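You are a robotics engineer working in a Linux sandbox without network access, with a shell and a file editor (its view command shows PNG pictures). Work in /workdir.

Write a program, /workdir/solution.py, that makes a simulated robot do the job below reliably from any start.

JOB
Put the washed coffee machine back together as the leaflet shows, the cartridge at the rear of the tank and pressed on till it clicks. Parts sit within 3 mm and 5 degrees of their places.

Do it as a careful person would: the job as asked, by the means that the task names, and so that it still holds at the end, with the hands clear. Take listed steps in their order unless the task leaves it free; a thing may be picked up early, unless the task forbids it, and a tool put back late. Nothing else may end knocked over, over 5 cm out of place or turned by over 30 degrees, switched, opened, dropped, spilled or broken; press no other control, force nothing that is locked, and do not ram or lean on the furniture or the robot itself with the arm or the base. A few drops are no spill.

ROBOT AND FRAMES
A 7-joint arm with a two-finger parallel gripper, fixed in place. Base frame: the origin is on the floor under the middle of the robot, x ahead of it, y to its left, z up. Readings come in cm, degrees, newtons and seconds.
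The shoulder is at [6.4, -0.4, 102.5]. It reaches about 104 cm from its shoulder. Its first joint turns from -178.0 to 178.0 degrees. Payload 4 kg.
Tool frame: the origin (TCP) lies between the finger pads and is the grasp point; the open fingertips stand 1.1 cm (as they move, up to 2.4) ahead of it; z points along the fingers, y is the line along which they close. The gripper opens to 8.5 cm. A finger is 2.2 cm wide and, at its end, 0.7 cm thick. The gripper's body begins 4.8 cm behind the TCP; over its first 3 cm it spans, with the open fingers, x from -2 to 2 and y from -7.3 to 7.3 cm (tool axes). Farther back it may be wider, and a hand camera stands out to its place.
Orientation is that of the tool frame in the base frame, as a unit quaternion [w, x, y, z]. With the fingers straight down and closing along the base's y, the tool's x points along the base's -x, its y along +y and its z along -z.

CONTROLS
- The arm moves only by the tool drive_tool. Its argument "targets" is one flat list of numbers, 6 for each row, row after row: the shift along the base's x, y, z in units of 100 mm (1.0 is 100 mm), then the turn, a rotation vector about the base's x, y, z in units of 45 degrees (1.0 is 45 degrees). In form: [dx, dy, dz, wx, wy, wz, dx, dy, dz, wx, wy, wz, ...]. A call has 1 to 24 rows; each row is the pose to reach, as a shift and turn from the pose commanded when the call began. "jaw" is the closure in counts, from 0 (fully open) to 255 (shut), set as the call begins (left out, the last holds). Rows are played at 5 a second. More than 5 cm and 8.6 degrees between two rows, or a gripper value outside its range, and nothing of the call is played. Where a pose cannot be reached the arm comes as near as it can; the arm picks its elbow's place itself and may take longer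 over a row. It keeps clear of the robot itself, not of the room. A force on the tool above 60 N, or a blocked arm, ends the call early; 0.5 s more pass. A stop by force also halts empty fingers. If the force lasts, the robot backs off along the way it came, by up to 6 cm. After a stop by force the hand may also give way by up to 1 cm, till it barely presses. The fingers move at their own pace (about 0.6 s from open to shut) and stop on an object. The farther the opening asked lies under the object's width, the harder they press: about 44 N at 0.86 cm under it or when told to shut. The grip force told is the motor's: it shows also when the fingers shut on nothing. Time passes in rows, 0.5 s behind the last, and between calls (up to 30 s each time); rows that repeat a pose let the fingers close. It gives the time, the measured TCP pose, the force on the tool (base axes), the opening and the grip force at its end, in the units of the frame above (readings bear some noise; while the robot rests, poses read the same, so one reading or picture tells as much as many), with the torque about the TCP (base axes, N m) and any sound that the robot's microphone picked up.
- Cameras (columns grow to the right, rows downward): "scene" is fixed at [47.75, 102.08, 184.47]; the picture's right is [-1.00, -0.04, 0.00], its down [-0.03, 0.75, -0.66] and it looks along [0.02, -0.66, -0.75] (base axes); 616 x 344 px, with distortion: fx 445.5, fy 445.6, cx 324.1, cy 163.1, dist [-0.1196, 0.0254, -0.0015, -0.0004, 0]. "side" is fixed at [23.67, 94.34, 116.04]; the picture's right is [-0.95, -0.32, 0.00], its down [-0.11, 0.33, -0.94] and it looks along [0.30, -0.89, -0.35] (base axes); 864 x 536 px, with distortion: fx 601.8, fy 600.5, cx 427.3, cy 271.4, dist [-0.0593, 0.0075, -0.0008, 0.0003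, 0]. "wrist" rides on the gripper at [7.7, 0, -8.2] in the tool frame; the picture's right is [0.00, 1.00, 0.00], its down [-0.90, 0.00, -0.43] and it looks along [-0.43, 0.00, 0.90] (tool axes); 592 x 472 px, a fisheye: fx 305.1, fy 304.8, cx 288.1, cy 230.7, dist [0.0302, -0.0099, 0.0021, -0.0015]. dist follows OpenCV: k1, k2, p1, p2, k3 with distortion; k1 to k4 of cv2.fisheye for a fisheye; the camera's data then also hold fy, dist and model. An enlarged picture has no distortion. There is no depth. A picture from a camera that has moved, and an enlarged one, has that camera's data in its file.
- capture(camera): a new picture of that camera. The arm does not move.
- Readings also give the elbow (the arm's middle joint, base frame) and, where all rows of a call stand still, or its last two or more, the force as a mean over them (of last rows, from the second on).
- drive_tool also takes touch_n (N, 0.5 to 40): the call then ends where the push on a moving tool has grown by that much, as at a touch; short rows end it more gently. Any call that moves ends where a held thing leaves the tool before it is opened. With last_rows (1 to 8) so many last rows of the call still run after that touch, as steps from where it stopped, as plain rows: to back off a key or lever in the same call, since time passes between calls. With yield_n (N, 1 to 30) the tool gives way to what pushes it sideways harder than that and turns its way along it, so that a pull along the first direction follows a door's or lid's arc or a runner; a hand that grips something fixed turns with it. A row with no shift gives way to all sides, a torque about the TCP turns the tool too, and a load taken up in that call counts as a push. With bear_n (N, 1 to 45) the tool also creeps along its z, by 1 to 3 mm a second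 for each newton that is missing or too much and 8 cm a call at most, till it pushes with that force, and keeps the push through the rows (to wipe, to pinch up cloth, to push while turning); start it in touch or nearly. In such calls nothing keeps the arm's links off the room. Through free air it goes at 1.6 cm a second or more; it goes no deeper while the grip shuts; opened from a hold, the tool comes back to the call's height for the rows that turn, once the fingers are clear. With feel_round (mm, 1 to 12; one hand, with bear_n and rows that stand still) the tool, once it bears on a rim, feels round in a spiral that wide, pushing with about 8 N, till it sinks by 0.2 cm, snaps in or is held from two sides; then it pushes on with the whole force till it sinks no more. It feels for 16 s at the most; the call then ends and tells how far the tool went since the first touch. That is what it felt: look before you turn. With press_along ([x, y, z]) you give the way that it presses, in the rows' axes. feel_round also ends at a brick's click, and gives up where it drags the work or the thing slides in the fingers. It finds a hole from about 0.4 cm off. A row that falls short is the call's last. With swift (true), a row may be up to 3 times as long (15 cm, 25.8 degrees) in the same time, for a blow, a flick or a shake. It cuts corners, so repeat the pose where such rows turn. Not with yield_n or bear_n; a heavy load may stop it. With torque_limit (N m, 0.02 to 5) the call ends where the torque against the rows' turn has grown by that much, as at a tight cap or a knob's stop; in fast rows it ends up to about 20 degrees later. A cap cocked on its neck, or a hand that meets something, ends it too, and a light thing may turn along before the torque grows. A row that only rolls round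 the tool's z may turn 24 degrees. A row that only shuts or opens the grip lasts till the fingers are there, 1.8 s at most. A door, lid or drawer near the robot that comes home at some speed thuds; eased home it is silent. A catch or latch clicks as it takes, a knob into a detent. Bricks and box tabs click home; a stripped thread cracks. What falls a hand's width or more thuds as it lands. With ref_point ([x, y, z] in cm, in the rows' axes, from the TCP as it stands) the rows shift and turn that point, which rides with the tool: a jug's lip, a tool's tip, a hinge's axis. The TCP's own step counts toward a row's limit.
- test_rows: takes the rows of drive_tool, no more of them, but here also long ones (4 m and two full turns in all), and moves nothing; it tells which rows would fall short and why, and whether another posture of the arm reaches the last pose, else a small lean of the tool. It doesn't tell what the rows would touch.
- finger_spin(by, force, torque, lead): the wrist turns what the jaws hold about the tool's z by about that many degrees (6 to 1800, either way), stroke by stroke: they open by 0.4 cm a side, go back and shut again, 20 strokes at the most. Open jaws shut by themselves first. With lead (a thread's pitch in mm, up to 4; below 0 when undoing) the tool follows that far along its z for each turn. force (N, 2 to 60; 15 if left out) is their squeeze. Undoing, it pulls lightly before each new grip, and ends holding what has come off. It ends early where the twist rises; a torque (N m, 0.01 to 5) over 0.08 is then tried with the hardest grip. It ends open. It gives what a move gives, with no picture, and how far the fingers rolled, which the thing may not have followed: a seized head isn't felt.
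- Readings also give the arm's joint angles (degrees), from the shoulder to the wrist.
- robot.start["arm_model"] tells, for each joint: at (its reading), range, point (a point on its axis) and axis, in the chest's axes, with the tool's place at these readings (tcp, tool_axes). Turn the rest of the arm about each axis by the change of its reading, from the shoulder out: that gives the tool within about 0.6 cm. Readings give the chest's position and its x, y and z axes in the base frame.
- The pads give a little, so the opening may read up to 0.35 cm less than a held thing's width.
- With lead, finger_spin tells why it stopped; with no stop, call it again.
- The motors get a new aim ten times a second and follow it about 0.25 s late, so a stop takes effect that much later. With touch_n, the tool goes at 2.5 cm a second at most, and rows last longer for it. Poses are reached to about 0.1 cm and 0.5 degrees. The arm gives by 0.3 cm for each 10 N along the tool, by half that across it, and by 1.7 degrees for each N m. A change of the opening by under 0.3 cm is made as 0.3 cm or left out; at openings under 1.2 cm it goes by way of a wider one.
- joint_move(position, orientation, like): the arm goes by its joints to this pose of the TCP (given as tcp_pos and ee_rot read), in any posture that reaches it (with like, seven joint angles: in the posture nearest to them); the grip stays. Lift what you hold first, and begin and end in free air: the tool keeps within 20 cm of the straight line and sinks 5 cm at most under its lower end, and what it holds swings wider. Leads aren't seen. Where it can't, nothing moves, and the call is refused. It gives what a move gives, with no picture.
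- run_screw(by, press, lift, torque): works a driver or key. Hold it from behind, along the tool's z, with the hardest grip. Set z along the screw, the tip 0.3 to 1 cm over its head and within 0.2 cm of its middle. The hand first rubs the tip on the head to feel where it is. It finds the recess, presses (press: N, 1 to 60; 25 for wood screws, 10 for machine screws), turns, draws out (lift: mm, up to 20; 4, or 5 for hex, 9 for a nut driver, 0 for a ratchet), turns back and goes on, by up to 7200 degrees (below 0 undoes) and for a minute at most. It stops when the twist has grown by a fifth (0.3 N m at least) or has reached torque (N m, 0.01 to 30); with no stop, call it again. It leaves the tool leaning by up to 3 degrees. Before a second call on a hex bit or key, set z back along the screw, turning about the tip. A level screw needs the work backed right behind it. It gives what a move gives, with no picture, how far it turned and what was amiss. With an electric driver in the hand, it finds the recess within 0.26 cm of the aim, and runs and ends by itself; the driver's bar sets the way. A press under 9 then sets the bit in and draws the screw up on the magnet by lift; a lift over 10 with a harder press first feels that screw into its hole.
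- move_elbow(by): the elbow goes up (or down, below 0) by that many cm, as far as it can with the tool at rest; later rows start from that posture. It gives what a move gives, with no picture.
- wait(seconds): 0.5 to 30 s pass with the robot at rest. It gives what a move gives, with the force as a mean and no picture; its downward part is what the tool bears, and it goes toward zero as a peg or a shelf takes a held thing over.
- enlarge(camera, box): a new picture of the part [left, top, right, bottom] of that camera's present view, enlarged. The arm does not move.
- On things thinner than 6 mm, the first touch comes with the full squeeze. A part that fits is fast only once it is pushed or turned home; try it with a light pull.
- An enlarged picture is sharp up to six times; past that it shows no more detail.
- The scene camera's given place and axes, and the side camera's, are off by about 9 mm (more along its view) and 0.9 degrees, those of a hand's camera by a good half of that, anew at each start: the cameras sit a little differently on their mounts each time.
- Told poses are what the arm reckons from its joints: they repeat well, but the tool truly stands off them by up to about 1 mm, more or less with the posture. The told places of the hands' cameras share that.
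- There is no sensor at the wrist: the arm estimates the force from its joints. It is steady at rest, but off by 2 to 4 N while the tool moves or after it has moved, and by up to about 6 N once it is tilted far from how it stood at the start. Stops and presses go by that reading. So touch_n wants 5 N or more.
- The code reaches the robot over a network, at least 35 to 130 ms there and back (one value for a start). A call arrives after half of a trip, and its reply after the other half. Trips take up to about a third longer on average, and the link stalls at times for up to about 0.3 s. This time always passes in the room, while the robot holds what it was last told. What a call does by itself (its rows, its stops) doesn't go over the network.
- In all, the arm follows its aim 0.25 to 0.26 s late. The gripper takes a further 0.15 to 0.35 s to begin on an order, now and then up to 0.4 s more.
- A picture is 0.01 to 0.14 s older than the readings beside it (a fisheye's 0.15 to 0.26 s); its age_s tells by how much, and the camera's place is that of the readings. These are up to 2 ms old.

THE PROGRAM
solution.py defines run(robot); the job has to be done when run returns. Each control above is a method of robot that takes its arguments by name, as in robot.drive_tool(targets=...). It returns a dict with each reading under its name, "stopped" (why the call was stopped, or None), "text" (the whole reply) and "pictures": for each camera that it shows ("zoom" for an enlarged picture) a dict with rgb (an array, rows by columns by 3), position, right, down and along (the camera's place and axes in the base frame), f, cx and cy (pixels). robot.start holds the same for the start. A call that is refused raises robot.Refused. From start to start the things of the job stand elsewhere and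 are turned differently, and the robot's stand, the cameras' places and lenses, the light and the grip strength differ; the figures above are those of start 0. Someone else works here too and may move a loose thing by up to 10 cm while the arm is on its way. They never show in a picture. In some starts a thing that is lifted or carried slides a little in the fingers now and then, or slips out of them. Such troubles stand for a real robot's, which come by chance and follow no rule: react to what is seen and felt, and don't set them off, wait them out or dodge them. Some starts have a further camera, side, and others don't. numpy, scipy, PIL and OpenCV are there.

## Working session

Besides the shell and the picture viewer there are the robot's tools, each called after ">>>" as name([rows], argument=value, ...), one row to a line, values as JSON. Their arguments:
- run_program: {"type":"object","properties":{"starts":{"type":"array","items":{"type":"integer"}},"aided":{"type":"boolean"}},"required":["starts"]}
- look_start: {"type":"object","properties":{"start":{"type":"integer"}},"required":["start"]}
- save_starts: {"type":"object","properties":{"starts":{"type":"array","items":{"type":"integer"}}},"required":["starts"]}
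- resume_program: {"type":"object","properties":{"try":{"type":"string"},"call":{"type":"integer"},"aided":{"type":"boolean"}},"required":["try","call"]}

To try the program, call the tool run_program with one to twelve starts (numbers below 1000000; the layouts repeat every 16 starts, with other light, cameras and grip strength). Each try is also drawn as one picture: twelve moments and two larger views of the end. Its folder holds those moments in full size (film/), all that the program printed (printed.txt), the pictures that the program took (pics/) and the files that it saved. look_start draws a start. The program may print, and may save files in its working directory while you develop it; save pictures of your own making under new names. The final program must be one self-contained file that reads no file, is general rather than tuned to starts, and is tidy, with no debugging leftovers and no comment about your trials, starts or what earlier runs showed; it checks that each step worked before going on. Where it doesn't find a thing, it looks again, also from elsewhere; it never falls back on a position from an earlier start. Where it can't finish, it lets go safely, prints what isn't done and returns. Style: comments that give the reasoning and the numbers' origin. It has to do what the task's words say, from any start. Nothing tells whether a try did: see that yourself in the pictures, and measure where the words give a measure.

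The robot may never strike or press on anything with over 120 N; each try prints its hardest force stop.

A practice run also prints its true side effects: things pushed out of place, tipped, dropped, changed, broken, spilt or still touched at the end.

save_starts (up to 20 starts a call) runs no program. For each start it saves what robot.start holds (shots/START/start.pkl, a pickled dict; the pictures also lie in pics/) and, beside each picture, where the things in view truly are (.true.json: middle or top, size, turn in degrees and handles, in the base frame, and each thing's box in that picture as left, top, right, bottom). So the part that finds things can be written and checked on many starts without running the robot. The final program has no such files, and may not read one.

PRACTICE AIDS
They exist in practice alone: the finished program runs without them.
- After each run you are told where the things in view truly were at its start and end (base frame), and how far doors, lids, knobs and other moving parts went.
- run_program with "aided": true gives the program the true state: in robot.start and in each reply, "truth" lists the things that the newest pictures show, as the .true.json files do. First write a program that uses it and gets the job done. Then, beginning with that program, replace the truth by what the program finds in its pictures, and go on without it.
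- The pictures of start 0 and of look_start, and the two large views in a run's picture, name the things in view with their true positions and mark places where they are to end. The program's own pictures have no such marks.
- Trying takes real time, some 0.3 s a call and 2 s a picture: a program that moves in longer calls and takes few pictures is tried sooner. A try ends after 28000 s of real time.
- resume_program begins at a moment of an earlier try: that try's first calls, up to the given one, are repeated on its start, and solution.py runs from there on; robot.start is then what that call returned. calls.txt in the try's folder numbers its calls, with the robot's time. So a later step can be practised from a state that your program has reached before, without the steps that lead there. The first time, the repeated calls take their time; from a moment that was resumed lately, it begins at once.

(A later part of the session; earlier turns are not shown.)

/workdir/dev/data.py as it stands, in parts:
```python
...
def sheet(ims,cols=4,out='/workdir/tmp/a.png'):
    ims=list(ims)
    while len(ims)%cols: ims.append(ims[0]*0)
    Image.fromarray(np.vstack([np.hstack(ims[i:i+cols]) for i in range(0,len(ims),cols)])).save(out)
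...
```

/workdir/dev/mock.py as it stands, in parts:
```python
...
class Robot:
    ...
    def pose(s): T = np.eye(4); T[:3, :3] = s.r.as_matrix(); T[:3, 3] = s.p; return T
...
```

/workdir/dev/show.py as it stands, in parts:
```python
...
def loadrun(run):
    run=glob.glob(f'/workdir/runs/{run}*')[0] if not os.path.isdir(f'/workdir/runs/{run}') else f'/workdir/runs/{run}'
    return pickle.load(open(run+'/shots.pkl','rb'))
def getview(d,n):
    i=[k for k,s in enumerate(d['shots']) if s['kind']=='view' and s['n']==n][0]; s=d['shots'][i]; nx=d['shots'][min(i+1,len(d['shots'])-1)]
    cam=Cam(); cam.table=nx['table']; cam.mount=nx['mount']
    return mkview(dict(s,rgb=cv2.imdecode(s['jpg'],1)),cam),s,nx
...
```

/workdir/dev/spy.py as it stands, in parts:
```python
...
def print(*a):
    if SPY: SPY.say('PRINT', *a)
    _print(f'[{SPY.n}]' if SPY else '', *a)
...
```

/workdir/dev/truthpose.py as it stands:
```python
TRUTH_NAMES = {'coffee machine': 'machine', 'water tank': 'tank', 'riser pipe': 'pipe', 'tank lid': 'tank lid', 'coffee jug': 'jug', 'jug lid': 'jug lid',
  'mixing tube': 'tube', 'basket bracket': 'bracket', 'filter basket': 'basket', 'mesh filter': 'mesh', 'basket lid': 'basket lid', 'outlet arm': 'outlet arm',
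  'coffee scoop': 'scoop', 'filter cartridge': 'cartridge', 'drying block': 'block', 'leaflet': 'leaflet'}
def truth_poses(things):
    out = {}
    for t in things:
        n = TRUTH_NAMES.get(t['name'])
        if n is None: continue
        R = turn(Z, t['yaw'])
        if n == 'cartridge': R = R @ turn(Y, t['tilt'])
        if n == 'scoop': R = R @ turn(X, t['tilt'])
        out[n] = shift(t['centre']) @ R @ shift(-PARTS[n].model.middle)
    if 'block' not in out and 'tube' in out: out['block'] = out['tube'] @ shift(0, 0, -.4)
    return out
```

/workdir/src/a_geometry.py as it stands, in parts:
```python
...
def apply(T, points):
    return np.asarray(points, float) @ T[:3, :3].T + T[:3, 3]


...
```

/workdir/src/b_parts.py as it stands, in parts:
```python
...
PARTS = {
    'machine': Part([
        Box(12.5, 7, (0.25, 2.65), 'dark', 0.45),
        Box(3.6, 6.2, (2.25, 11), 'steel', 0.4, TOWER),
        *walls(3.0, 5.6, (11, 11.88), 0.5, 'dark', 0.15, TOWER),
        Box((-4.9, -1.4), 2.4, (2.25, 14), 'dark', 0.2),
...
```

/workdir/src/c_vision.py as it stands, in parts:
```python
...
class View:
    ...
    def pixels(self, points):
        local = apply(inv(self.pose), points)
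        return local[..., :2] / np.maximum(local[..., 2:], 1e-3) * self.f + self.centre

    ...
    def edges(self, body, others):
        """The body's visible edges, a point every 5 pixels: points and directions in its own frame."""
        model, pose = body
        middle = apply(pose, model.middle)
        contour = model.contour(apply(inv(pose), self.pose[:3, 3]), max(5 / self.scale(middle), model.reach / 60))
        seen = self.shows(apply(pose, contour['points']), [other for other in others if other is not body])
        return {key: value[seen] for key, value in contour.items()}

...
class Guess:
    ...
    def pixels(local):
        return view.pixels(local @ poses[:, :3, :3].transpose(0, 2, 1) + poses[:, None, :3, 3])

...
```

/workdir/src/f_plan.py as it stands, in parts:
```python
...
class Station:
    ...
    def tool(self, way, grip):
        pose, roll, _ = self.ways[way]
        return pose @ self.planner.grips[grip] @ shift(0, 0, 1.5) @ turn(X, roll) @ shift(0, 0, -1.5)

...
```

```bash
cd /workdir && for s in 0 1 5 6 7 9 13 3; do echo == $s; grep -E "< measure|PRINT" runs/015_start$s/log.txt | sed 's/np.float64//g; s/np.True_/T/; s/np.False_/F/; s/  */ /g; s/(\([0-9.]\{4\}\)[0-9]*)/\1/; s/< measure//' | grep -E "F\)|False|PRINT" | cut -c1-130; done
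```

```text
== 0
[ 154 309.5]  (0.76, F) tank lid: d[ 0.05 0.01 -0.67] yaw 0.6 tilt 0.8/0 (0.3s)
[ 165 324.5]  (0.57, F) tank lid: d[ 0. -0.2 -0.5] yaw 1.1 tilt 12.0/0 (1.5s)
[ 165 324.5] PRINT The tank lid doesn't sit well and is set right.
[ 187 359.0]  (0.74, F) tank lid: d[-0.04 0.06 -0.61] yaw 1.4 tilt 0.5/0 (0.2s)
[ 198 374.3]  (0.56, F) tank lid: d[-0.07 -0.14 -0.4 ] yaw 1.2 tilt 8.0/0 (1.4s)
[ 198 374.3] PRINT The tank lid doesn't sit well and is set right.
[ 218 406.2]  (0.77, F) tank lid: d[-0.14 0. -0.58] yaw 1.3 tilt 0.6/0 (0.1s)
[ 251 472.6]  (0.60, F) jug: d[-0.03 -0.14 0.17] yaw 1.1 tilt 0.0/0 (0.9s)
[ 263 495.9]  (0.52, F) jug: d[-0.11 0.26 -0. ] yaw 0.5 tilt 1.7/0 (2.0s)
[ 263 495.9] PRINT The jug doesn't sit well and is set right.
[ 317 595.8]  (0.50, F) jug lid: d[-0. 0.13 0.04] yaw 0.0 tilt 7.2/0 (1.2s)
[ 317 595.8] PRINT The jug lid doesn't sit well and is set right.
[ 322 610.8] PRINT Trying again: the jug lid has been moved.
[ 335 632.9]  (0.49, F) jug lid: d[ 0.04 0.22 -0.16] yaw 0.0 tilt 4.0/0 (1.3s)
[ 335 632.9] PRINT The jug lid doesn't sit well and is set right.
[ 340 648.0] PRINT Trying again: the jug lid has been moved.
[ 341 648.0]  (0.68, F) jug lid: d[-0.33 0.4 -0.54] yaw 0.0 tilt 5.2/0 (0.3s)
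[ 353 667.7]  (0.45, F) jug lid: d[ 0.04 0.41 -0.36] yaw 0.0 tilt 2.7/0 (1.2s)
[ 399 773.6]  (0.68, F) bracket: d[-0.03 -0.02 0.09] yaw -0.7 tilt 0.9/1 (0.3s)
[ 411 793.6]  (0.64, F) bracket: d[-0.07 0.05 0.04] yaw -0.5 tilt 1.1/1 (1.7s)
[ 411 793.6] PRINT The bracket doesn't sit well and is set right.
[ 432 838.2]  (0.68, F) bracket: d[-0.04 0.01 0.11] yaw -0.4 tilt 1.0/1 (0.2s)
[ 444 858.0]  (0.69, F) bracket: d[-0.02 0.06 0.11] yaw -0.4 tilt 1.1/1 (0.7s)
[ 444 858.0] PRINT The bracket doesn't sit well and is set right.
[ 465 900.5]  (0.67, F) bracket: d[-0.04 -0.05 0.12] yaw -0.5 tilt 0.9/1 (0.7s)
[ 477 921.0]  (0.69, F) bracket: d[-0.06 0.06 0.1 ] yaw -0.3 tilt 1.1/1 (0.9s)
[ 546 1086.7] PRINT Trying again: the basket lid stops 0.5 cm short.
[ 585 1190.9] PRINT Trying again: the scoop has been moved.
[ 618 1263.2] PRINT Trying again: the outlet arm is not where it was.
[ 648 1326.2]  (0.69, F) outlet arm: d[-0.02 -1.47 0.16] yaw 1.1 tilt 0.7/1 (0.1s)
[ 659 1343.6]  (0.65, F) outlet arm: d[-0.25 -0.43 0.23] yaw 0.6 tilt 0.1/1 (1.3s)
[ 659 1343.6] PRINT The outlet arm doesn't sit well and is set right.
[ 680 1390.6]  (0.72, F) outlet arm: d[-0.26 -1.6 1.02] yaw -0.6 tilt 9.2/12 (0.4s)
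[ 692 1409.3]  (0.53, F) outlet arm: d[-0.32 -1.4 0.14] yaw -1.6 tilt 7.9/12 (1.2s)
[ 692 1409.3] PRINT The outlet arm doesn't sit well and is set right.
[ 697 1424.4] PRINT Trying again: the outlet arm has been moved.
[ 698 1424.4]  (0.69, F) outlet arm: d[-0.19 -1.43 0.96] yaw -0.4 tilt 11.4/12 (0.2s)
[ 710 1443.3]  (0.59, F) outlet arm: d[-0.08 -0.36 0.12] yaw -1.3 tilt 9.9/12 (1.3s)
[ 720 1464.8]  (0.61, F) basket: d[-0.12 -0.26 0.21] yaw 0.0 tilt 0.9/1 (1.0s)
[ 720 1464.8]  (0.70, F) basket lid: d[-0.12 -0.02 0.11] yaw 0.0 tilt 1.9/1 (0.7s)
[ 720 1464.8]  (0.68, F) outlet arm: d[0. 0.07 0.12] yaw -1.4 tilt 11.0/12 (0.5s)
[ 720 1464.8] PRINT Not done: jug lid, basket, basket lid, outlet arm.
[ 722 1464.8] PRINT OFF: basket [ 0.08 -0.2 -0.07] yaw 0 tilt 1; mesh [ 0.19 -0.28 -0.03] yaw 0 tilt 1; basket lid [ 0.27 -0.17 -0
[ 722 1464.8] PRINT calls 722 time 1464.8 cpu 199
== 1
[ 71 126.1] PRINT Trying again: the tank is not where it was.
[ 114 205.2] PRINT Trying again: there is no free way for the arm.
[ 115 213.3] PRINT Trying again: there is no free way for the arm.
[ 116 221.6] PRINT Trying again: there is no free way for the arm.
[ 348 701.7]  (0.72, F) basket: d[-0.41 0.25 -0.51] yaw 0.0 tilt 2.1/1 (0.3s)
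[ 360 718.1]  (0.47, F) basket: d[-0.32 0.13 -0.32] yaw 0.0 tilt 3.1/1 (1.3s)
[ 360 718.1] PRINT The basket doesn't sit well and is set right.
[ 367 735.9] PRINT Trying again: the fingers met something 0.5 cm short of the basket.
[ 388 763.2]  (0.79, F) tank lid: d[-0. 0.08 0.12] yaw -0.4 tilt 0.3/0 (0.5s)
[ 388 763.2]  (0.53, F) basket: d[-0.15 0.31 -0.42] yaw 0.0 tilt 2.2/1 (0.9s)
[ 422 833.5]  (0.46, F) mesh: d[ 0.1 -0.09 0.48] yaw 0.0 tilt 6.6/1 (1.2s)
[ 422 833.5] PRINT The mesh doesn't sit well and is set right.
[ 455 904.1]  (0.46, F) mesh: d[ 0.03 -0.15 -0.19] yaw 0.0 tilt 3.1/1 (1.2s)
[ 455 904.1] PRINT The mesh doesn't sit well and is set right.
[ 477 951.3]  (0.91, F) mesh: d[-0.06 0.06 0.1 ] yaw 0.0 tilt 1.3/1 (0.3s)
[ 489 969.5]  (0.82, F) mesh: d[-0.1 0.1 0.12] yaw 0.0 tilt 1.4/1 (0.8s)
[ 559 1146.1] PRINT Trying again: the scoop has been moved.
[ 613 1256.6]  (0.70, F) outlet arm: d[-0.14 -1.15 -1.03] yaw -0.3 tilt 0.6/1 (0.2s)
[ 624 1274.4]  (0.67, F) outlet arm: d[-0.08 -1.29 -0.18] yaw -0.2 tilt 1.2/1 (1.3s)
[ 624 1274.4] PRINT The outlet arm doesn't sit well and is set right.
[ 656 1331.2] PRINT Trying again: the outlet arm is not in its seat.
[ 665 1356.4] PRINT Trying again: the outlet arm is not where it was.
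[ 711 1417.2] PRINT Stopping: the outlet arm is nowhere to be seen.
[ 712 1426.1] PRINT Not done: tank lid, basket, mesh, outlet arm.
[ 714 1426.1] PRINT OFF: mesh [ 0.23 -0.05 -0.03] yaw 0 tilt 1; basket lid [ 0.33 -0.04 -0.03] yaw 0 tilt 1; outlet arm [-3.36 0.8
[ 714 1426.1] PRINT calls 714 time 1426.1 cpu 195
== 5
[ 70 158.0]  (0.60, F) tank: d[-0.04 0.02 -0.14] yaw 0.2 tilt 5.2/5 (1.0s)
[ 70 158.0] PRINT The tank doesn't sit well and is set right.
[ 282 576.9]  (0.67, F) bracket: d[ 0.04 -0.33 0.06] yaw -0.5 tilt 0.5/1 (0.9s)
[ 294 596.8]  (0.62, F) bracket: d[ 0.03 -0.28 -0.01] yaw -0.4 tilt 1.2/1 (2.2s)
[ 294 596.8] PRINT The bracket doesn't sit well and is set right.
[ 315 641.9]  (0.63, F) bracket: d[ 0.05 -0.38 -0.03] yaw -0.5 tilt 1.3/1 (0.6s)
[ 327 662.9]  (0.65, F) bracket: d[ 0.07 -0.26 -0.05] yaw -0.3 tilt 1.6/1 (1.8s)
[ 327 662.9] PRINT The bracket doesn't sit well and is set right.
[ 347 703.5]  (0.63, F) bracket: d[ 0.05 -0.36 -0.04] yaw -0.5 tilt 1.5/1 (0.6s)
[ 359 724.7]  (0.62, F) bracket: d[ 0.08 -0.29 -0.06] yaw -0.3 tilt 1.7/1 (1.9s)
[ 382 778.9]  (0.91, F) basket: d[0.06 0.01 0.16] yaw 0.0 tilt 1.4/1 (0.1s)
[ 394 796.0]  (0.89, F) basket: d[-0.01 -0.02 0.05] yaw 0.0 tilt 1.4/1 (0.3s)
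[ 394 796.0] PRINT The basket doesn't sit well and is set right.
[ 489 1004.7] PRINT Trying again: the scoop has been moved.
[ 537 1101.4]  (0.77, F) outlet arm: d[ 0.08 -0.46 0.1 ] yaw -0.3 tilt 0.6/1 (0.1s)
[ 558 1140.2]  (0.62, F) basket: d[0.09 0.06 0.19] yaw 0.0 tilt 1.5/1 (1.1s)
[ 558 1140.2] PRINT Not done: basket.
[ 560 1140.2] PRINT OFF: 
[ 560 1140.2] PRINT calls 560 time 1140.2 cpu 137
== 6
[ 52 106.8] PRINT Trying again: the machine is not where it was.
[ 237 511.2]  (0.83, F) tube: d[-0.06 0.02 -0.01] yaw 0.0 tilt 0.2/0 (0.1s)
[ 248 525.5]  (0.78, F) tube: d[-0.03 -0.02 0.04] yaw 0.0 tilt 0.3/0 (0.4s)
[ 248 525.5] PRINT The tube doesn't sit well and is set right.
[ 269 568.3]  (0.84, F) tube: d[-0.04 0.02 -0.02] yaw 0.0 tilt 0.4/0 (0.1s)
[ 280 582.4]  (0.81, F) tube: d[-0.03 -0.02 0.05] yaw 0.0 tilt 0.6/0 (0.3s)
[ 280 582.4] PRINT The tube doesn't sit well and is set right.
[ 301 623.9]  (0.84, F) tube: d[-0.04 0.01 0. ] yaw 0.0 tilt 0.1/0 (0.1s)
[ 312 638.1]  (0.65, F) tube: d[-0.02 -0.05 -0. ] yaw 0.0 tilt 0.4/0 (0.7s)
[ 355 737.3]  (0.89, F) basket: d[-0.05 -0.05 0. ] yaw 0.0 tilt 1.3/1 (0.1s)
[ 367 756.8]  (0.87, F) basket: d[-0.05 -0.04 -0. ] yaw 0.0 tilt 1.4/1 (0.5s)
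[ 367 756.8] PRINT The basket doesn't sit well and is set right.
[ 388 793.4]  (0.89, F) basket: d[ 0.02 -0.02 0.01] yaw 0.0 tilt 1.3/1 (0.1s)
[ 400 812.6]  (0.83, F) basket: d[ 0.01 -0.02 0. ] yaw 0.0 tilt 1.3/1 (0.5s)
[ 400 812.6] PRINT The basket doesn't sit well and is set right.
[ 445 898.9]  (0.91, F) mesh: d[-0.02 0.06 0. ] yaw 0.0 tilt 1.4/1 (0.1s)
[ 477 961.6] PRINT Trying again: no grip gets the scoop to its place.
[ 477 961.6] PRINT Trying again: no grip gets the scoop to its place.
[ 477 961.6] PRINT Trying again: no grip gets the scoop to its place.
[ 477 961.6] PRINT Trying again: no grip gets the scoop to its place.
[ 477 961.6] PRINT Trying again: no grip gets the scoop to its place.
[ 477 961.6] PRINT Trying again: no grip gets the scoop to its place.
[ 477 961.6] PRINT Trying again: no grip gets the scoop to its place.
[ 477 961.6] PRINT Trying again: no grip gets the scoop to its place.
[ 477 961.6] PRINT Trying again: no grip gets the scoop to its place.
[ 477 961.6] PRINT Stopping: trying again is of no use.
[ 478 997.1] PRINT Not done: tube, scoop, outlet arm.
[ 480 997.1] PRINT OFF: jug lid [-0.19 0.13 0. ] yaw 0 tilt 0; tube [-0.19 0.13 -0. ] yaw 0 tilt 0; mesh [-0.19 0.13 -0.03] yaw 0 
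[ 480 997.1] PRINT calls 480 time 997.1 cpu 221
== 7
[ 253 526.4]  (0.60, F) bracket: d[ 0.26 0.14 -0. ] yaw 2.1 tilt 0.7/1 (0.9s)
[ 265 547.0]  (0.63, F) bracket: d[ 0.26 0.16 -0.08] yaw 2.1 tilt 1.9/1 (2.0s)
[ 265 547.0] PRINT The bracket doesn't sit well and is set right.
[ 305 627.7]  (0.61, F) bracket: d[0.25 0.1 0.03] yaw 1.9 tilt 0.3/1 (0.7s)
[ 317 646.0]  (0.65, F) bracket: d[ 0.21 0.1 -0.09] yaw 1.5 tilt 1.5/1 (1.8s)
[ 317 646.0] PRINT The bracket doesn't sit well and is set right.
[ 337 684.2]  (0.62, F) bracket: d[0.26 0.14 0.03] yaw 2.9 tilt 0.3/1 (0.7s)
[ 349 703.0]  (0.64, F) bracket: d[ 0.28 0.15 -0.1 ] yaw 2.5 tilt 1.6/1 (1.7s)
[ 371 773.2]  (0.92, F) basket: d[ 0.04 -0.03 0.11] yaw 0.0 tilt 1.5/1 (0.1s)
[ 383 791.6]  (0.85, F) basket: d[ 0.08 0.02 -0.02] yaw 0.0 tilt 1.4/1 (0.2s)
[ 383 791.6] PRINT The basket doesn't sit well and is set right.
[ 405 836.3]  (0.91, F) basket: d[ 0.06 0.08 -0.04] yaw 0.0 tilt 1.4/1 (0.1s)
[ 417 853.0]  (0.86, F) basket: d[ 0.1 0.09 -0.11] yaw 0.0 tilt 1.4/1 (0.3s)
[ 417 853.0] PRINT The basket doesn't sit well and is set right.
[ 432 879.8] PRINT Trying again: the machine is not where it was.
[ 440 893.9] PRINT Trying again: the machine is not where it was.
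[ 448 908.4] PRINT Trying again: the machine is not where it was.
[ 458 925.8] PRINT Trying again: the machine is not where it was.
[ 466 940.2] PRINT Trying again: the machine is not where it was.
[ 476 958.3] PRINT Trying again: the machine is not where it was.
[ 484 972.5] PRINT Trying again: the machine is not where it was.
[ 492 987.6] PRINT Trying again: the machine is not where it was.
[ 500 1001.9] PRINT Trying again: the machine is not where it was.
[ 500 1001.9] PRINT Stopping: trying again is of no use.
[ 508 1033.3] PRINT Not done: bracket, basket, mesh, basket lid, scoop, outlet arm.
[ 510 1033.3] PRINT OFF: jug [ 0.1 0.21 -0.03] yaw 1 tilt 0; bracket [0.01 0.12 1.01] yaw 0 tilt 3; basket [ 15.66 -21.31 -13.27] 
[ 510 1033.3] PRINT calls 510 time 1033.3 cpu 144
== 9
[ 74 152.5]  (0.51, F) tank: d[-0.29 0.02 0.09] yaw -1.0 tilt 1.5/0 (1.0s)
[ 74 152.5] PRINT The tank doesn't sit well and is set right.
[ 79 161.1] PRINT Trying again: the tank has been moved.
[ 80 161.1]  (0.63, F) tank: d[0.51 0.25 0.72] yaw -0.8 tilt 2.0/0 (0.5s)
[ 91 176.8]  (0.51, F) tank: d[0.5 0.09 0.36] yaw 0.7 tilt 2.2/0 (1.1s)
[ 91 176.8] PRINT The tank doesn't sit well and is set right.
[ 216 423.2]  (0.77, F) tank lid: d[0.3 0.19 0.59] yaw 0.2 tilt 0.8/0 (0.3s)
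[ 295 587.5]  (0.81, F) tube: d[0.1 0.25 0.46] yaw 0.0 tilt 1.8/0 (0.1s)
[ 386 775.5]  (0.86, F) mesh: d[0.25 0.42 0.46] yaw 0.0 tilt 0.3/1 (0.2s)
[ 419 837.7]  (0.71, F) basket lid: d[ 0.53 -0.85 1.09] yaw 0.0 tilt 7.9/1 (0.3s)
[ 431 855.9]  (0.45, F) basket lid: d[-0.04 -0.58 0.51] yaw 0.0 tilt 8.7/1 (1.3s)
[ 431 855.9] PRINT The basket lid doesn't sit well and is set right.
[ 436 868.3] PRINT Trying again: the basket lid has been moved.
[ 437 868.3]  (0.80, F) basket lid: d[ 0.46 -0.89 1.1 ] yaw 0.0 tilt 4.9/1 (0.4s)
[ 449 886.1]  (0, F) basket lid: d[ 0.5 -0.91 1.1 ] yaw 0.0 tilt 4.9/1 (1.2s)
[ 449 886.1] PRINT Trying again: the basket lid is not in its seat.
[ 497 950.4] PRINT Stopping: the basket lid is nowhere to be seen.
[ 498 959.1] PRINT Not done: basket lid, scoop, outlet arm.
[ 500 959.1] PRINT OFF: scoop [-18.31 21.31 -6.4 ] yaw 176 tilt 90; outlet arm [-36. -14.87 -21.9 ] yaw 172 tilt 0
[ 500 959.1] PRINT calls 500 time 959.1 cpu 114
== 13
[ 126 266.6]  (0.64, F) cartridge: d[0.23 0.03 0.05] yaw 0.0 tilt 1.9/1 (0.4s)
[ 137 281.5]  (0.62, F) cartridge: d[0.14 0.13 0.02] yaw 0.0 tilt 1.9/1 (0.8s)
[ 137 281.5] PRINT The cartridge doesn't sit well and is set right.
[ 152 307.1]  (0.75, F) cartridge: d[ 0.07 -0.08 0.27] yaw 0.0 tilt 1.9/2 (0.2s)
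[ 163 325.5]  (0.60, F) cartridge: d[ 0.06 0.02 -0.01] yaw 0.0 tilt 1.5/2 (0.9s)
[ 163 325.5] PRINT The cartridge doesn't sit well and is set right.
[ 170 338.4] PRINT Trying again: the fingers met something 0.5 cm short of the cartridge.
[ 172 343.0] PRINT HEARD 172 thud None
[ 205 381.4]  (0, F) cartridge: d[17.04 25.35 12.7 ] yaw 0.0 tilt 3.0/93 (0.4s)
[ 280 481.2] PRINT Stopping: the cartridge is nowhere to be seen.
[ 281 490.8] PRINT Not done: cartridge, pipe, tank lid, jug, jug lid, tube, bracket, basket, mesh, basket lid, scoop, outlet arm.
[ 283 490.8] PRINT OFF: tank [ 27.1 -16.4 -12.6] yaw -56 tilt 89; cartridge [ 25.5 -16.8 -12.8] yaw 0 tilt 93; pipe [-20.9 -18. -1
[ 283 490.8] PRINT calls 283 time 490.8 cpu 77
== 3
[ 258 568.5] PRINT Trying again: the bracket stops 2.1 cm short.
[ 267 591.2] PRINT Trying again: the bracket stops 1.5 cm short.
[ 296 677.5] PRINT Trying again: the bracket stops 1.4 cm short.
[ 336 754.1] PRINT Trying again: the mesh is not where it was.
[ 416 916.6] PRINT Trying again: the scoop has been moved.
[ 466 1020.6]  (0.58, F) outlet arm: d[-0.7 0.27 0.09] yaw -0.3 tilt 0.2/1 (0.4s)
[ 477 1040.1]  (0.62, F) outlet arm: d[-0.49 0.48 0.13] yaw -0.3 tilt 1.3/1 (1.2s)
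[ 477 1040.1] PRINT The outlet arm doesn't sit well and is set right.
[ 497 1078.5]  (0.69, F) outlet arm: d[-3.12 2.53 1.07] yaw 0.4 tilt 2.2/1 (0.2s)
[ 509 1098.5]  (0.52, F) outlet arm: d[-2.51 2.05 0.77] yaw 1.3 tilt 4.9/1 (1.2s)
[ 509 1098.5] PRINT The outlet arm doesn't sit well and is set right.
[ 515 1123.8] PRINT Trying again: the outlet arm has been moved.
[ 516 1123.8]  (0.66, F) outlet arm: d[-2.22 2.05 0.77] yaw 0.0 tilt 1.1/1 (0.3s)
[ 528 1143.5]  (0.49, F) outlet arm: d[-1.97 1.64 0.92] yaw -1.5 tilt 3.8/1 (1.2s)
[ 538 1165.2]  (0.54, F) outlet arm: d[-1.63 1.45 0.87] yaw 0.3 tilt 0.6/1 (1.0s)
[ 538 1165.2] PRINT Not done: outlet arm.
[ 540 1165.2] PRINT OFF: mesh [ 0.04 0.23 -0.03] yaw 0 tilt 1; basket lid [ 0.04 0.23 -0.03] yaw 0 tilt 1; outlet arm [ 2.4 0.18 -
[ 540 1165.2] PRINT calls 540 time 1165.2 cpu 145
```

```bash
cd /workdir && cat dev/t_true.py && cd dev && python3 t_true.py 015_start0 154 157 161 165 && cd .. && W=170 ./lg 015_start0 140 166 'travel|view'
```

```text
"""t_true.py RUN n.. : views with the true poses overlaid"""
from show import *
d=loadrun(sys.argv[1]); ims=[]
for n in map(int,sys.argv[2:]):
    v,s,nx=getview(d,n); tp=truth_poses([t for k,t in s['things'].items()])
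    b=[(PARTS[k].model,p) for k,p in tp.items() if k not in('leaflet','block')]
    b=[x for x in b if v.nears(x)]
    im=draw(v,b,size=700); cv2.putText(im,str(n),(5,20),0,.6,(255,255,0),2); ims.append(im)
    print(n,{k:(t['centre'],t['yaw'],t.get('tilt')) for k,t in s['things'].items() if k in s['fresh']})
sheet(ims,2)
154 {'coffee machine': ([64.1, 0.5, 82.5], -98.0, 0), 'water tank': ([65.3, 8.8, 90.0], -98.0, 0), 'riser pipe': ([65.3, 8.8, 91.2], -99.0, 0), 'tank lid': ([65.4, 8.9, 95.6], -98.0, 0), 'coffee jug': ([72.1, -21.6, 78.0], -87.0, 0), 'jug lid': ([70.1, -44.0, 75.1], -160.0, 0), 'mixing tube': ([48.5, 27.5, 78.6], -90.0, 0), 'basket bracket': ([44.3, -12.1, 75.4], 141.0, 0), 'filter basket': ([46.5, -34.7, 77.0], 117.0, 0), 'mesh filter': ([60.3, -22.6, 76.3], 79.0, 0), 'basket lid': ([59.0, -33.5, 75.8], -90.0, 0), 'outlet arm': ([48.2, 7.6, 75.2], 88.0, 0), 'coffee scoop': ([53.7, 46.4, 74.9], -43.0, 90), 'filter cartridge': ([68.5, 8.4, 89.8], 163.0, 1), 'drying block': ([48.5, 27.5, 75.6], -90.0, 0), 'leaflet': ([94.2, -13.9, 87.3], -86.0, 0)}Traceback (most recent call last):
  File "/workdir/dev/t_true.py", line 5, in <module>
    v,s,nx=getview(d,n); tp=truth_poses([t for k,t in s['things'].items()])
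           ~~~~~~~^^^^^
  File "/workdir/dev/show.py", line 9, in getview
    i=[k for k,s in enumerate(d['shots']) if s['kind']=='view' and s['n']==n][0]; s=d['shots'][i]; nx=d['shots'][min(i+1,len(d['shots'])-1)]
      ~~~~~~~~~~~~~~~~~~~~~~~~~~~~~~~~~~~~~~~~~~~~~~~~~~~~~~~~~~~~~~~~~~~~~~~^^^
IndexError: list index out of range
```

```bash
cd /workdir && sed -i 's/^    print(n,{k.*$//' dev/t_true.py && W=170 ./lg 015_start0 140 166 'travel' | head -90
```

```text
[ 140 286.2] view 140
[ 140 286.2] > refit tank lid
[ 140 286.2] fit tank lid sup 0.82 n 338 moved [ 0.01 -0. 0. ] [ 0. 0. -0.01]
[ 140 286.2] fit tank lid sup 0.82 n 338 moved [ 0.01 -0. 0. ] [ 0. 0. -0.]
[ 140 286.2] < refit 0.008147439153695153 tank lid: d[-0.03 -0.02 0.16] yaw 0.3 tilt 0.0/0 (0.0s)
[ 141 289.0] . drive 10 {'touch_n': 7.0} [65.02 34.49 77.75] F [-0.1 -0.5 0.2] w 2.24 q [27 61 -1 58 -7 54 44] 
[ 142 291.0] . drive 5 {'jaw': 255} [65.02 34.49 77.77] F [ 0.13 -0.5 0.15] w 1.2 q [27 61 -1 58 -7 54 44] 
[ 143 292.4] . drive 4 [65. 34.48 78.99] F [-1. 0.4 -1.6] w 1.2 q [27 60 -1 58 -7 56 44] 
[ 144 292.4] view 144
[ 144 292.4] > refit_held
[ 144 292.4] fit tank lid sup 0.82 n 355 moved [ 0.01 -0.01 0.01] [ 0.11 -0.1 -0.03]
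[ 144 292.4] fit tank lid sup 0.83 n 353 moved [ 0.01 -0.02 0.01] [ 0.23 -0.27 -0.02]
[ 144 292.4] < refit_held 0.8223963937561465 tank lid: d[-0. 0.04 0.1 ] yaw -0.0 tilt 0.3/0 (0.0s)
[ 144 292.4] < take tank lid: d[-0. 0.04 0.1 ] yaw -0.0 tilt 0.3/0; machine: d[-0.08 -0.06 0.14] yaw -0.4 tilt 0.0/0 (0.7s)
[ 144 292.4] > put tank lid
[ 144 292.4] > next_step
[ 144 292.4] < next_step machine[10 c0.2] grips [0.01 3.31 1.21]a-180w1.2/c0.0 (0.0s)
[ 145 294.6] . drive 7 [ 64.95 34.51 101.29] F [ 1. 0.4 -1.5] w 1.2 q [27 52 -2 32 -6 88 40] 
[ 146 298.4] . joint 0 [ 61.65 9.37 102.14] F [1. 1. 0.9] w 1.2 q [ 12 29 1 73 3 69 -20] 
[ 147 298.4] view 147
[ 147 298.4] > refit machine
[ 147 298.4] fit machine sup 0.78 n 274 moved [ 0.01 0.12 -0. ] [-0. 0. -0.15]
[ 147 298.4] fit machine sup 0.78 n 274 moved [ 0.01 0.12 -0. ] [-0. 0. -0.14]
[ 147 298.4] < refit 0.16150320665837298 machine: d[-0.07 0.05 0.14] yaw -0.5 tilt 0.0/0 (0.1s)
[ 148 299.7] . drive 1 {'touch_n': 12.0} [ 61.66 9.4 102.12] F [1.1 1.1 0.9] w 1.2 q [ 12 29 1 73 3 69 -20] 
[ 148 299.7] > line_up tank lid
[ 149 299.7] view 149
[ 149 299.7] > refit_held
[ 149 299.7] fit tank lid sup 0.83 n 333 moved [ 0.01 0.01 -0.01] [ 0.05 -0.02 0.02]
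[ 149 299.7] fit tank lid sup 0.83 n 333 moved [ 0.02 0.01 -0.01] [ 0.16 -0.06 0.01]
[ 149 299.7] < refit_held 0.8331930089910791 tank lid: d[-0.04 -0.05 0.11] yaw -0.4 tilt 0.0/0 (0.0s)
[ 149 299.7] > refit machine
[ 149 299.7] fit machine sup 0.79 n 355 moved [-0.03 -0.03 -0. ] [-0. -0. 0.21]
[ 149 299.7] fit machine sup 0.79 n 355 moved [-0.03 -0.02 -0. ] [-0. -0. 0.24]
[ 149 299.7] < refit 0.10490064857750744 machine: d[-0.1 0.02 0.14] yaw -0.3 tilt 0.0/0 (0.1s)
[ 149 299.7] > settle tank
[ 149 299.7] fit tank sup 0.00 n 0 moved [0. 0. 0.] [-0. -0. 0.]
[ 149 299.7] fit tank sup 0.00 n 0 moved [0. 0. 0.] [-0. -0. 0.]
[ 149 299.7] fit tank sup 0.00 n 0 moved [0. 0. 0.] [-0. 0. -0.]
[ 149 299.7] fit tank sup 0.00 n 0 moved [0. 0. 0.] [-0. 0. 0.]
[ 149 299.7] < settle 0 tank: d[-0.02 0.03 0.15] yaw 0.4 tilt 0.2/0 (0.0s)
[ 149 299.7] > settle pipe
[ 149 299.7] fit pipe sup 0.00 n 0 moved [0. 0. 0.] [ 0. -0. 0.]
[ 149 299.7] fit pipe sup 0.00 n 0 moved [0. 0. 0.] [ 0. -0. 0.]
[ 149 299.7] fit pipe sup 0.00 n 0 moved [0. 0. 0.] [-0. 0. 0.]
[ 149 299.7] fit pipe sup 0.00 n 0 moved [0. 0. 0.] [ 0. -0. -0.]
[ 149 299.7] fit pipe sup 0.00 n 0 moved [0. 0. 0.] [-0. 0. 0.]
[ 149 299.7] fit pipe sup 0.00 n 0 moved [0. 0. 0.] [ 0. 0. -0.]
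[ 149 299.7] < settle 0 pipe: d[0.03 0.14 0.14] yaw 0.0 tilt 0.2/0 (0.0s)
[ 149 299.7] < line_up None tank lid: d[-0.04 -0.05 0.11] yaw -0.4 tilt 0.0/0; tank: d[-0.02 0.03 0.15] yaw 0.4 tilt 0.2/0 (0.2s)
[ 150 301.2] . drive 3 [ 61.52 9.55 102.06] F [ 1.3 1. -0.1] w 1.2 q [ 12 29 1 73 3 69 -21] 
[ 150 301.2] > lower tank lid
[ 151 305.9] . drive 21 {'touch_n': 7.0} [61.69 9.48 98.17] F [-0.1 -1.4 0.3] w 1.2 q [ 12 31 1 78 3 62 -21] TOUCH@20
[ 151 305.9] < lower 0 (0.0s)
[ 151 305.9] > let_go
[ 152 307.7] . drive 5 {'jaw': 198} [61.69 9.47 98.18] F [ 0.09 -1.43 0. ] w 1.88 q [ 12 31 1 78 3 62 -21] 
[ 153 309.5] . drive 6 [ 61.09 9.55 101.15] F [ 1. -0.8 1. ] w 1.88 q [ 12 29 1 75 3 67 -21] 
[ 153 309.5] < put tank lid: d[-0.11 0.03 -3.79] yaw -0.6 tilt 0.0/0; machine: d[-0.1 0.02 0.14] yaw -0.3 tilt 0.0/0 (0.5s)
[ 153 309.5] > sits tank lid
[ 154 309.5] view 154
[ 154 309.5] > measure tank lid
[ 154 309.5] > settle tank lid
[ 154 309.5] fit tank lid sup 0.65 n 303 moved [ 0.05 -0.03 -0. ] [-0. 0. 0.29]
[ 154 309.5] fit tank lid sup 0.45 n 304 moved [-0.02 -0.01 -0. ] [0. 0. 0.7]
[ 154 309.5] fit tank lid sup 0.45 n 304 moved [ 0.01 0.18 -0. ] [0. 0. 0.67]
[ 154 309.5] fit tank lid sup 0.45 n 304 moved [-0.05 -0.2 -0. ] [0. 0. 0.71]
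[ 154 309.5] fit tank lid sup 0.45 n 304 moved [-0.21 0.02 -0. ] [0. 0. 0.72]
[ 154 309.5] fit tank lid sup 0.45 n 306 moved [ 0.17 -0.04 -0. ] [0. 0. 0.71]
[ 154 309.5] fit tank lid sup 0.45 n 304 moved [-0.02 -0.01 -0. ] [0. 0. 2.76]
[ 154 309.5] fit tank lid sup 0.45 n 304 moved [-0.02 -0.01 -0. ] [ 0. 0. -1.47]
[ 154 309.5] < settle 0.6496976904608285 tank lid: d[-0.06 0. 0.21] yaw 0.3 tilt 0.0/0 (0.3s)
[ 154 309.5] fit tank lid sup 0.77 n 276 moved [ 0.11 0.01 -0.88] [ 0.54 -0.52 0.38]
[ 154 309.5] fit tank lid sup 0.77 n 278 moved [ 0.1 0.01 -0.87] [ 0.45 -0.56 0.39]
[ 154 309.5] < measure (np.float64(0.7681414449099289), np.False_) tank lid: d[ 0.05 0.01 -0.67] yaw 0.6 tilt 0.8/0 (0.3s)
[ 155 311.9] . joint 0 [ 59.38 7.98 113.59] F [ 1.7 -1.4 -0.3] w 1.88 q [ 8 23 0 62 0 83 2] 
[ 156 314.1] . drive 5 {'jaw': 0} [ 59.39 7.98 113.53] F [ 0.81 -1.66 -0.63] w 8.47 q [ 8 23 0 62 0 83 2] 
[ 157 314.9] . drive 1 {'touch_n': 12.0} [ 59.39 7.98 113.53] F [ 0.8 -1.7 -0.7] w 8.47 q [ 8 23 0 62 0 83 2] 
[ 158 314.9] view 158
[ 159 317.7] . joint 0 [ 55.97 3.85 111.04] F [0.6 1.2 0.6] w 8.47 q [-13 9 1 96 -37 58 -24] 
[ 160 318.5] . drive 1 {'touch_n': 12.0} [ 55.92 4.02 111.04] F [1.4 0.8 0.7] w 8.47 q [-13 9 1 96 -37 58 -25] 
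[ 161 318.5] view 161
[ 162 321.1] . joint 0 [ 53.36 8.97 106.68] F [ 2.1 -0.4 0. ] w 8.47 q [ 9 15 0 86 -1 67 4] 
[ 163 323.7] . joint 0 [ 57.49 13.35 112.09] F [ 0.5 -2.6 -0.6] w 8.47 q [32 22 -1 75 34 77 34] 
[ 164 324.5] . drive 1 {'touch_n': 12.0} [ 57.36 13.18 112.12] F [ 0.6 -2.9 0. ] w 8.47 q [32 21 -1 76 34 77 34] 
[ 165 324.5] view 165
[ 165 324.5] > refit machine
[ 165 324.5] fit machine sup 0.62 n 2605 moved [-0.02 -0.04 -0. ] [ 0. -0. -0.04]
[ 165 324.5] fit machine sup 0.62 n 2601 moved [-0.03 -0.04 -0. ] [ 0. -0. -0.05]
[ 165 324.5] fit machine sup 0.62 n 2603 moved [ 0.72 -0.04 -0. ] [ 0. -0. -0.03]
[ 165 324.5] fit machine sup 0.62 n 2601 moved [-0.78 -0.04 -0. ] [ 0. -0. -0.05]
```

```bash
cd /workdir/dev && python3 show.py 015_start0 149 154 158 161 -c 2 -s 700 -b
```

```text
(no output)
```

View /workdir/tmp/a.png

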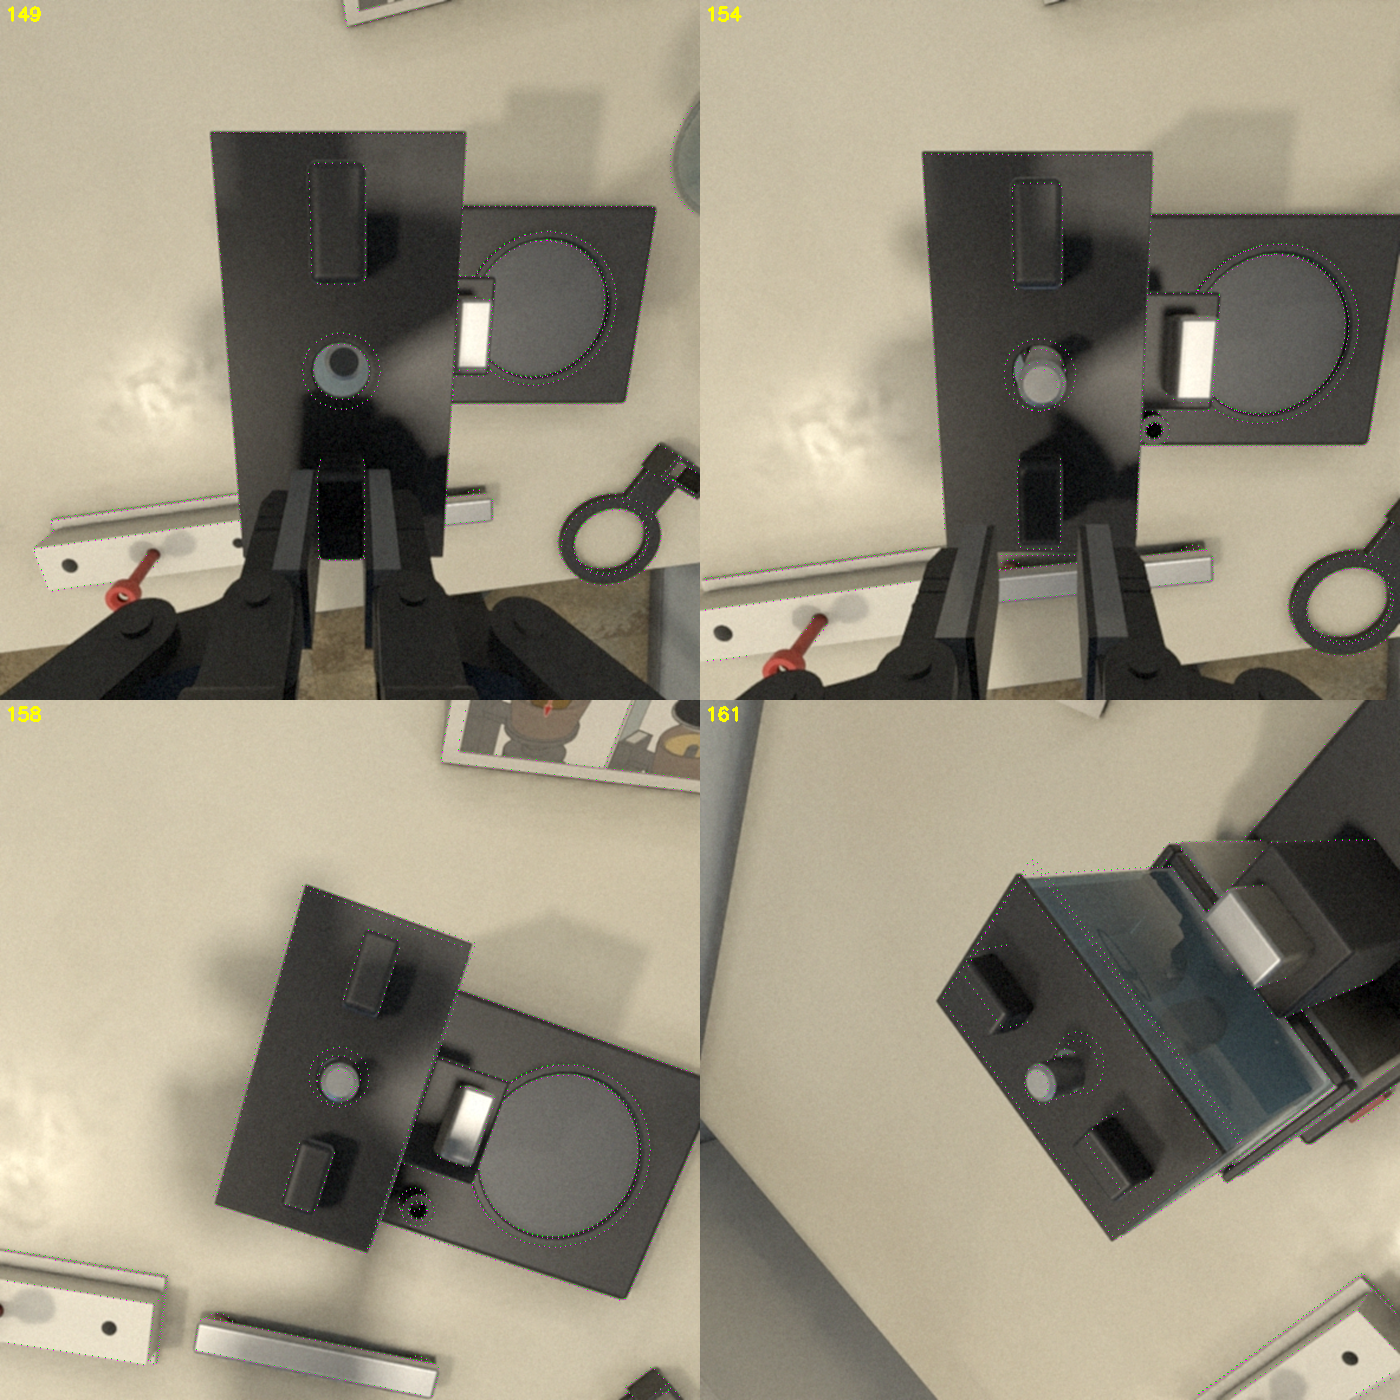

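```bash
cd /workdir/dev && cat data.py && cat > t_m.py <<'E'
from show import *
d=loadrun('015_start0')
v,s,nx=getview(d,154)
name='tank lid'
oth=[(PARTS[k].model,p) for k,p in s['poses'].items() if k!=name]
ims=[]
for st in (s,nx):
    b=(PARTS[name].model,st['poses'][name])
    print(b[1][:3,3], v.tool[:3,3], v.pose[:3,3])
    im=cv2.resize(v.rgb,None,fx=2,fy=2,interpolation=cv2.INTER_CUBIC)
    im=(255*(im/255.)**0.6).astype(np.uint8)
    e=v.edges(b,oth); uv=v.pixels(apply(b[1],e['points']))
    for u in uv: cv2.circle(im,tuple(np.round((u+0.5)*2-0.5).astype(int)),1,(255,0,0),-1)
    ims.append(im[200:1000,300:900])
sheet(ims,2)
E
python3 t_m.py
```

```text
import sys,pickle,time,glob,os; sys.path.insert(0,'/workdir/src')
from c_vision import *
from PIL import Image
np.set_printoptions(suppress=True,precision=2,linewidth=200)
class Cam: 
    def __init__(s): s.mount=np.eye(4)
def mkview(v,cam):
    t=v['told']; cam.on_tool=inv(v['tool'])@t; w=View(dict(rgb=v['rgb'],position=t[:3,3],right=t[:3,0],down=t[:3,1],along=t[:3,2],f=v['f'],cx=v['centre'][0],cy=v['centre'][1]),cam,v['tool'],v['opening']); w.kind=v.get('kind'); return w
exec(open('/workdir/dev/truthpose.py').read())
import json
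def start_truth(s):
    th={}
    for f in glob.glob(f'/workdir/shots/{s%16}/pics/*.true.json'):
        for t in json.load(open(f))['things']: th[t['name']]=t
    return truth_poses(th.values())
def load(run):
    d=pickle.load(open(f'/workdir/runs/{run}/survey.pkl','rb')); cam=Cam()
    cam.table=d['table']; d['cam']=cam; d['start']=start_truth(int(run.split('start')[1])); d['views']=[mkview(v,cam) for v in d['views']]; return d
def draw(view,bodies,others=(),size=480,gamma=.8):
    im=cv2.resize(((view.rgb/255.)**gamma*255).astype(np.uint8),(size,size),interpolation=cv2.INTER_CUBIC); k=size/view.size[0]
    for b in bodies:
        e=view.edges(b,list(bodies)+list(others))
        for (u,v) in (view.pixels(apply(b[1],e['points']))+.5)*k-.5:
            if 0<=u<size-1 and 0<=v<size-1: im[int(round(v)),int(round(u))]=(0,255,0); im[min(int(round(v))+1,size-1),int(round(u))]=(255,0,255)
    return im
def sheet(ims,cols=4,out='/workdir/tmp/a.png'):
    ims=list(ims)
    while len(ims)%cols: ims.append(ims[0]*0)
    Image.fromarray(np.vstack([np.hstack(ims[i:i+cols]) for i in range(0,len(ims),cols)])).save(out)
RUNS=sorted(r.split('/')[-2] for r in glob.glob('/workdir/runs/*/survey.pkl') if '009_' not in r)
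def level(model,pose): return shift(*apply(pose,model.middle)[:2],pose[2,3])
[65.29  8.93 94.59] [ 61.09   9.55 101.15] [ 67.13   8.29 110.54]
[65.46  8.92 93.71] [ 61.09   9.55 101.15] [ 67.13   8.29 110.54]
```

View /workdir/tmp/a.png

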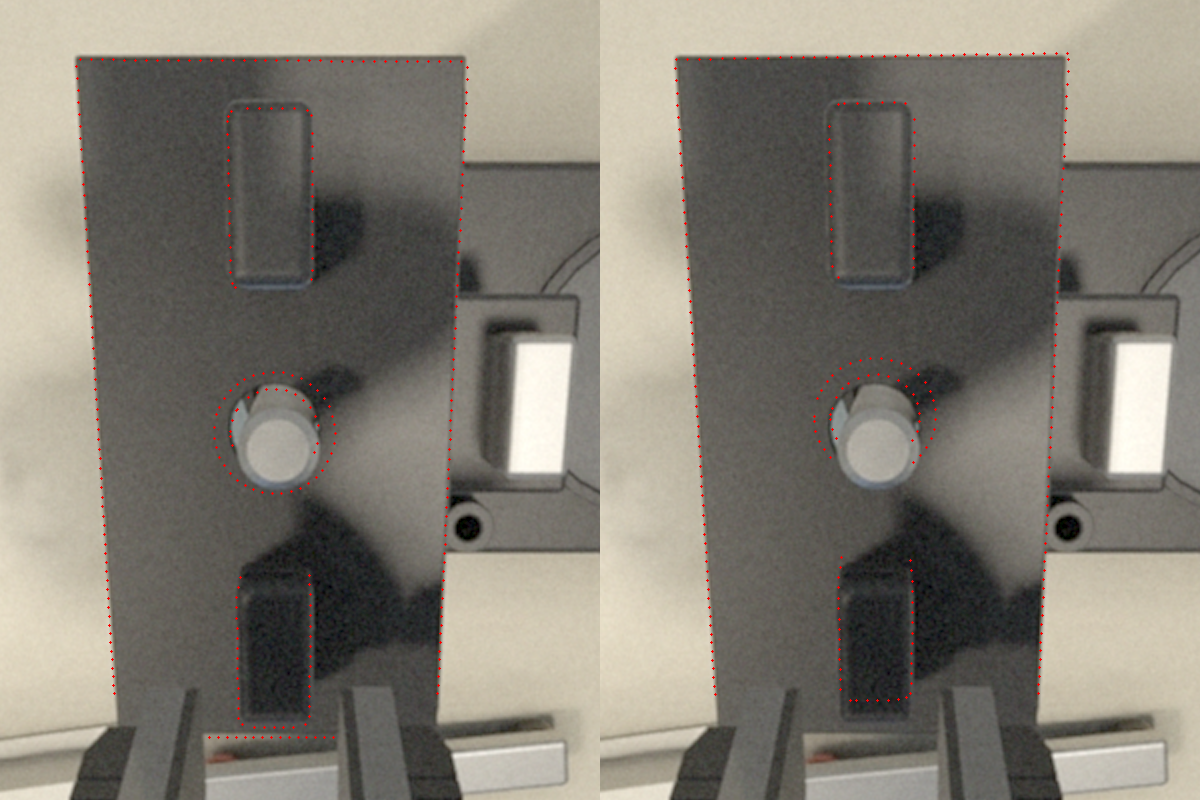

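```bash
cd /workdir/dev && cat > t_m.py <<'E'
from show import *
d=loadrun('015_start0')
last={}
for s in d['shots']:
    for k,p in list(s['poses'].items())+[('grip',s['grip'])]:
        if p is None: continue
        e=np.abs(p[:3,:3].T@p[:3,:3]-np.eye(3)).max()
        if e>10*last.get(k,1e-10): print(s['n'],k,'%.1e'%e); last[k]=e
E
python3 t_m.py | head -40; sed -n 1,80p ../src/a_geometry.py
```

```text
21 leaflet 2.1e-09
34 machine 8.0e-05
58 tank 2.4e-04
108 cartridge 1.2e-01
132 pipe 1.2e-01
158 tank lid 1.2e-01
251 jug 2.4e-04
256 jug 3.4e-01
305 jug lid 2.3e-04
310 jug lid 3.3e-01
376 tube 1.1e-01
399 bracket 2.4e-04
498 basket 1.2e-01
524 mesh 1.2e-01
558 basket lid 2.5e-04
606 scoop 2.4e-04
606 scoop 3.4e-01
652 outlet arm 4.2e-01
import collections
import contextlib
import copy
import functools
import itertools

import numpy as np
import cv2
from scipy.ndimage import gaussian_filter1d
from scipy.spatial import ConvexHull
from scipy.spatial.transform import Rotation, Slerp

# ----------------------------------------------------------------------------------------
# Poses: 4 x 4 matrices, lengths in cm, angles in degrees.
# ----------------------------------------------------------------------------------------
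X, Y, Z = np.eye(3)


def unit(v):
    v = np.asarray(v, float)
    return v / np.maximum(np.linalg.norm(v, axis=-1, keepdims=True), 1e-12)


def wrap(angle):
    return (angle + 180.0) % 360.0 - 180.0


def shift(*v):
    T = np.eye(4)
    T[:3, 3] = v[0] if len(v) == 1 else v
    return T


def turn(axis, angle):
    """Rotation about a unit axis through the origin (Rodrigues' formula)."""
    x, y, z = axis
    K = np.array([[0, -z, y], [z, 0, -x], [-y, x, 0]], float)
    a = np.radians(angle)
    T = np.eye(4)
    T[:3, :3] += np.sin(a) * K + (1 - np.cos(a)) * K @ K
    return T


def twist(v):
    """The pose given by a shift (first three numbers) and a rotation vector (last three)."""
    angle = np.linalg.norm(v[3:])
    T = turn(np.asarray(v[3:]) / angle, angle) if angle > 1e-12 else np.eye(4)
    T[:3, 3] = v[:3]
    return T


def rotvec(T):
    return Rotation.from_matrix(T[:3, :3]).as_rotvec(degrees=True)


def frame(origin, x, y, z):
    T = shift(origin)
    T[:3, :3] = Rotation.from_matrix(np.column_stack([x, y, z])).as_matrix()
    return T


def inv(T):
    out = np.eye(4)
    out[:3, :3] = T[:3, :3].T
    out[:3, 3] = -T[:3, :3].T @ T[:3, 3]
    return out


def apply(T, points):
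    return np.asarray(points, float) @ T[:3, :3].T + T[:3, 3]


def heading(v):
    return np.degrees(np.arctan2(v[1], v[0]))


def angle_between(a, b):
    return np.degrees(np.arccos(np.clip(np.sum(unit(a) * unit(b), -1), -1, 1)))
```

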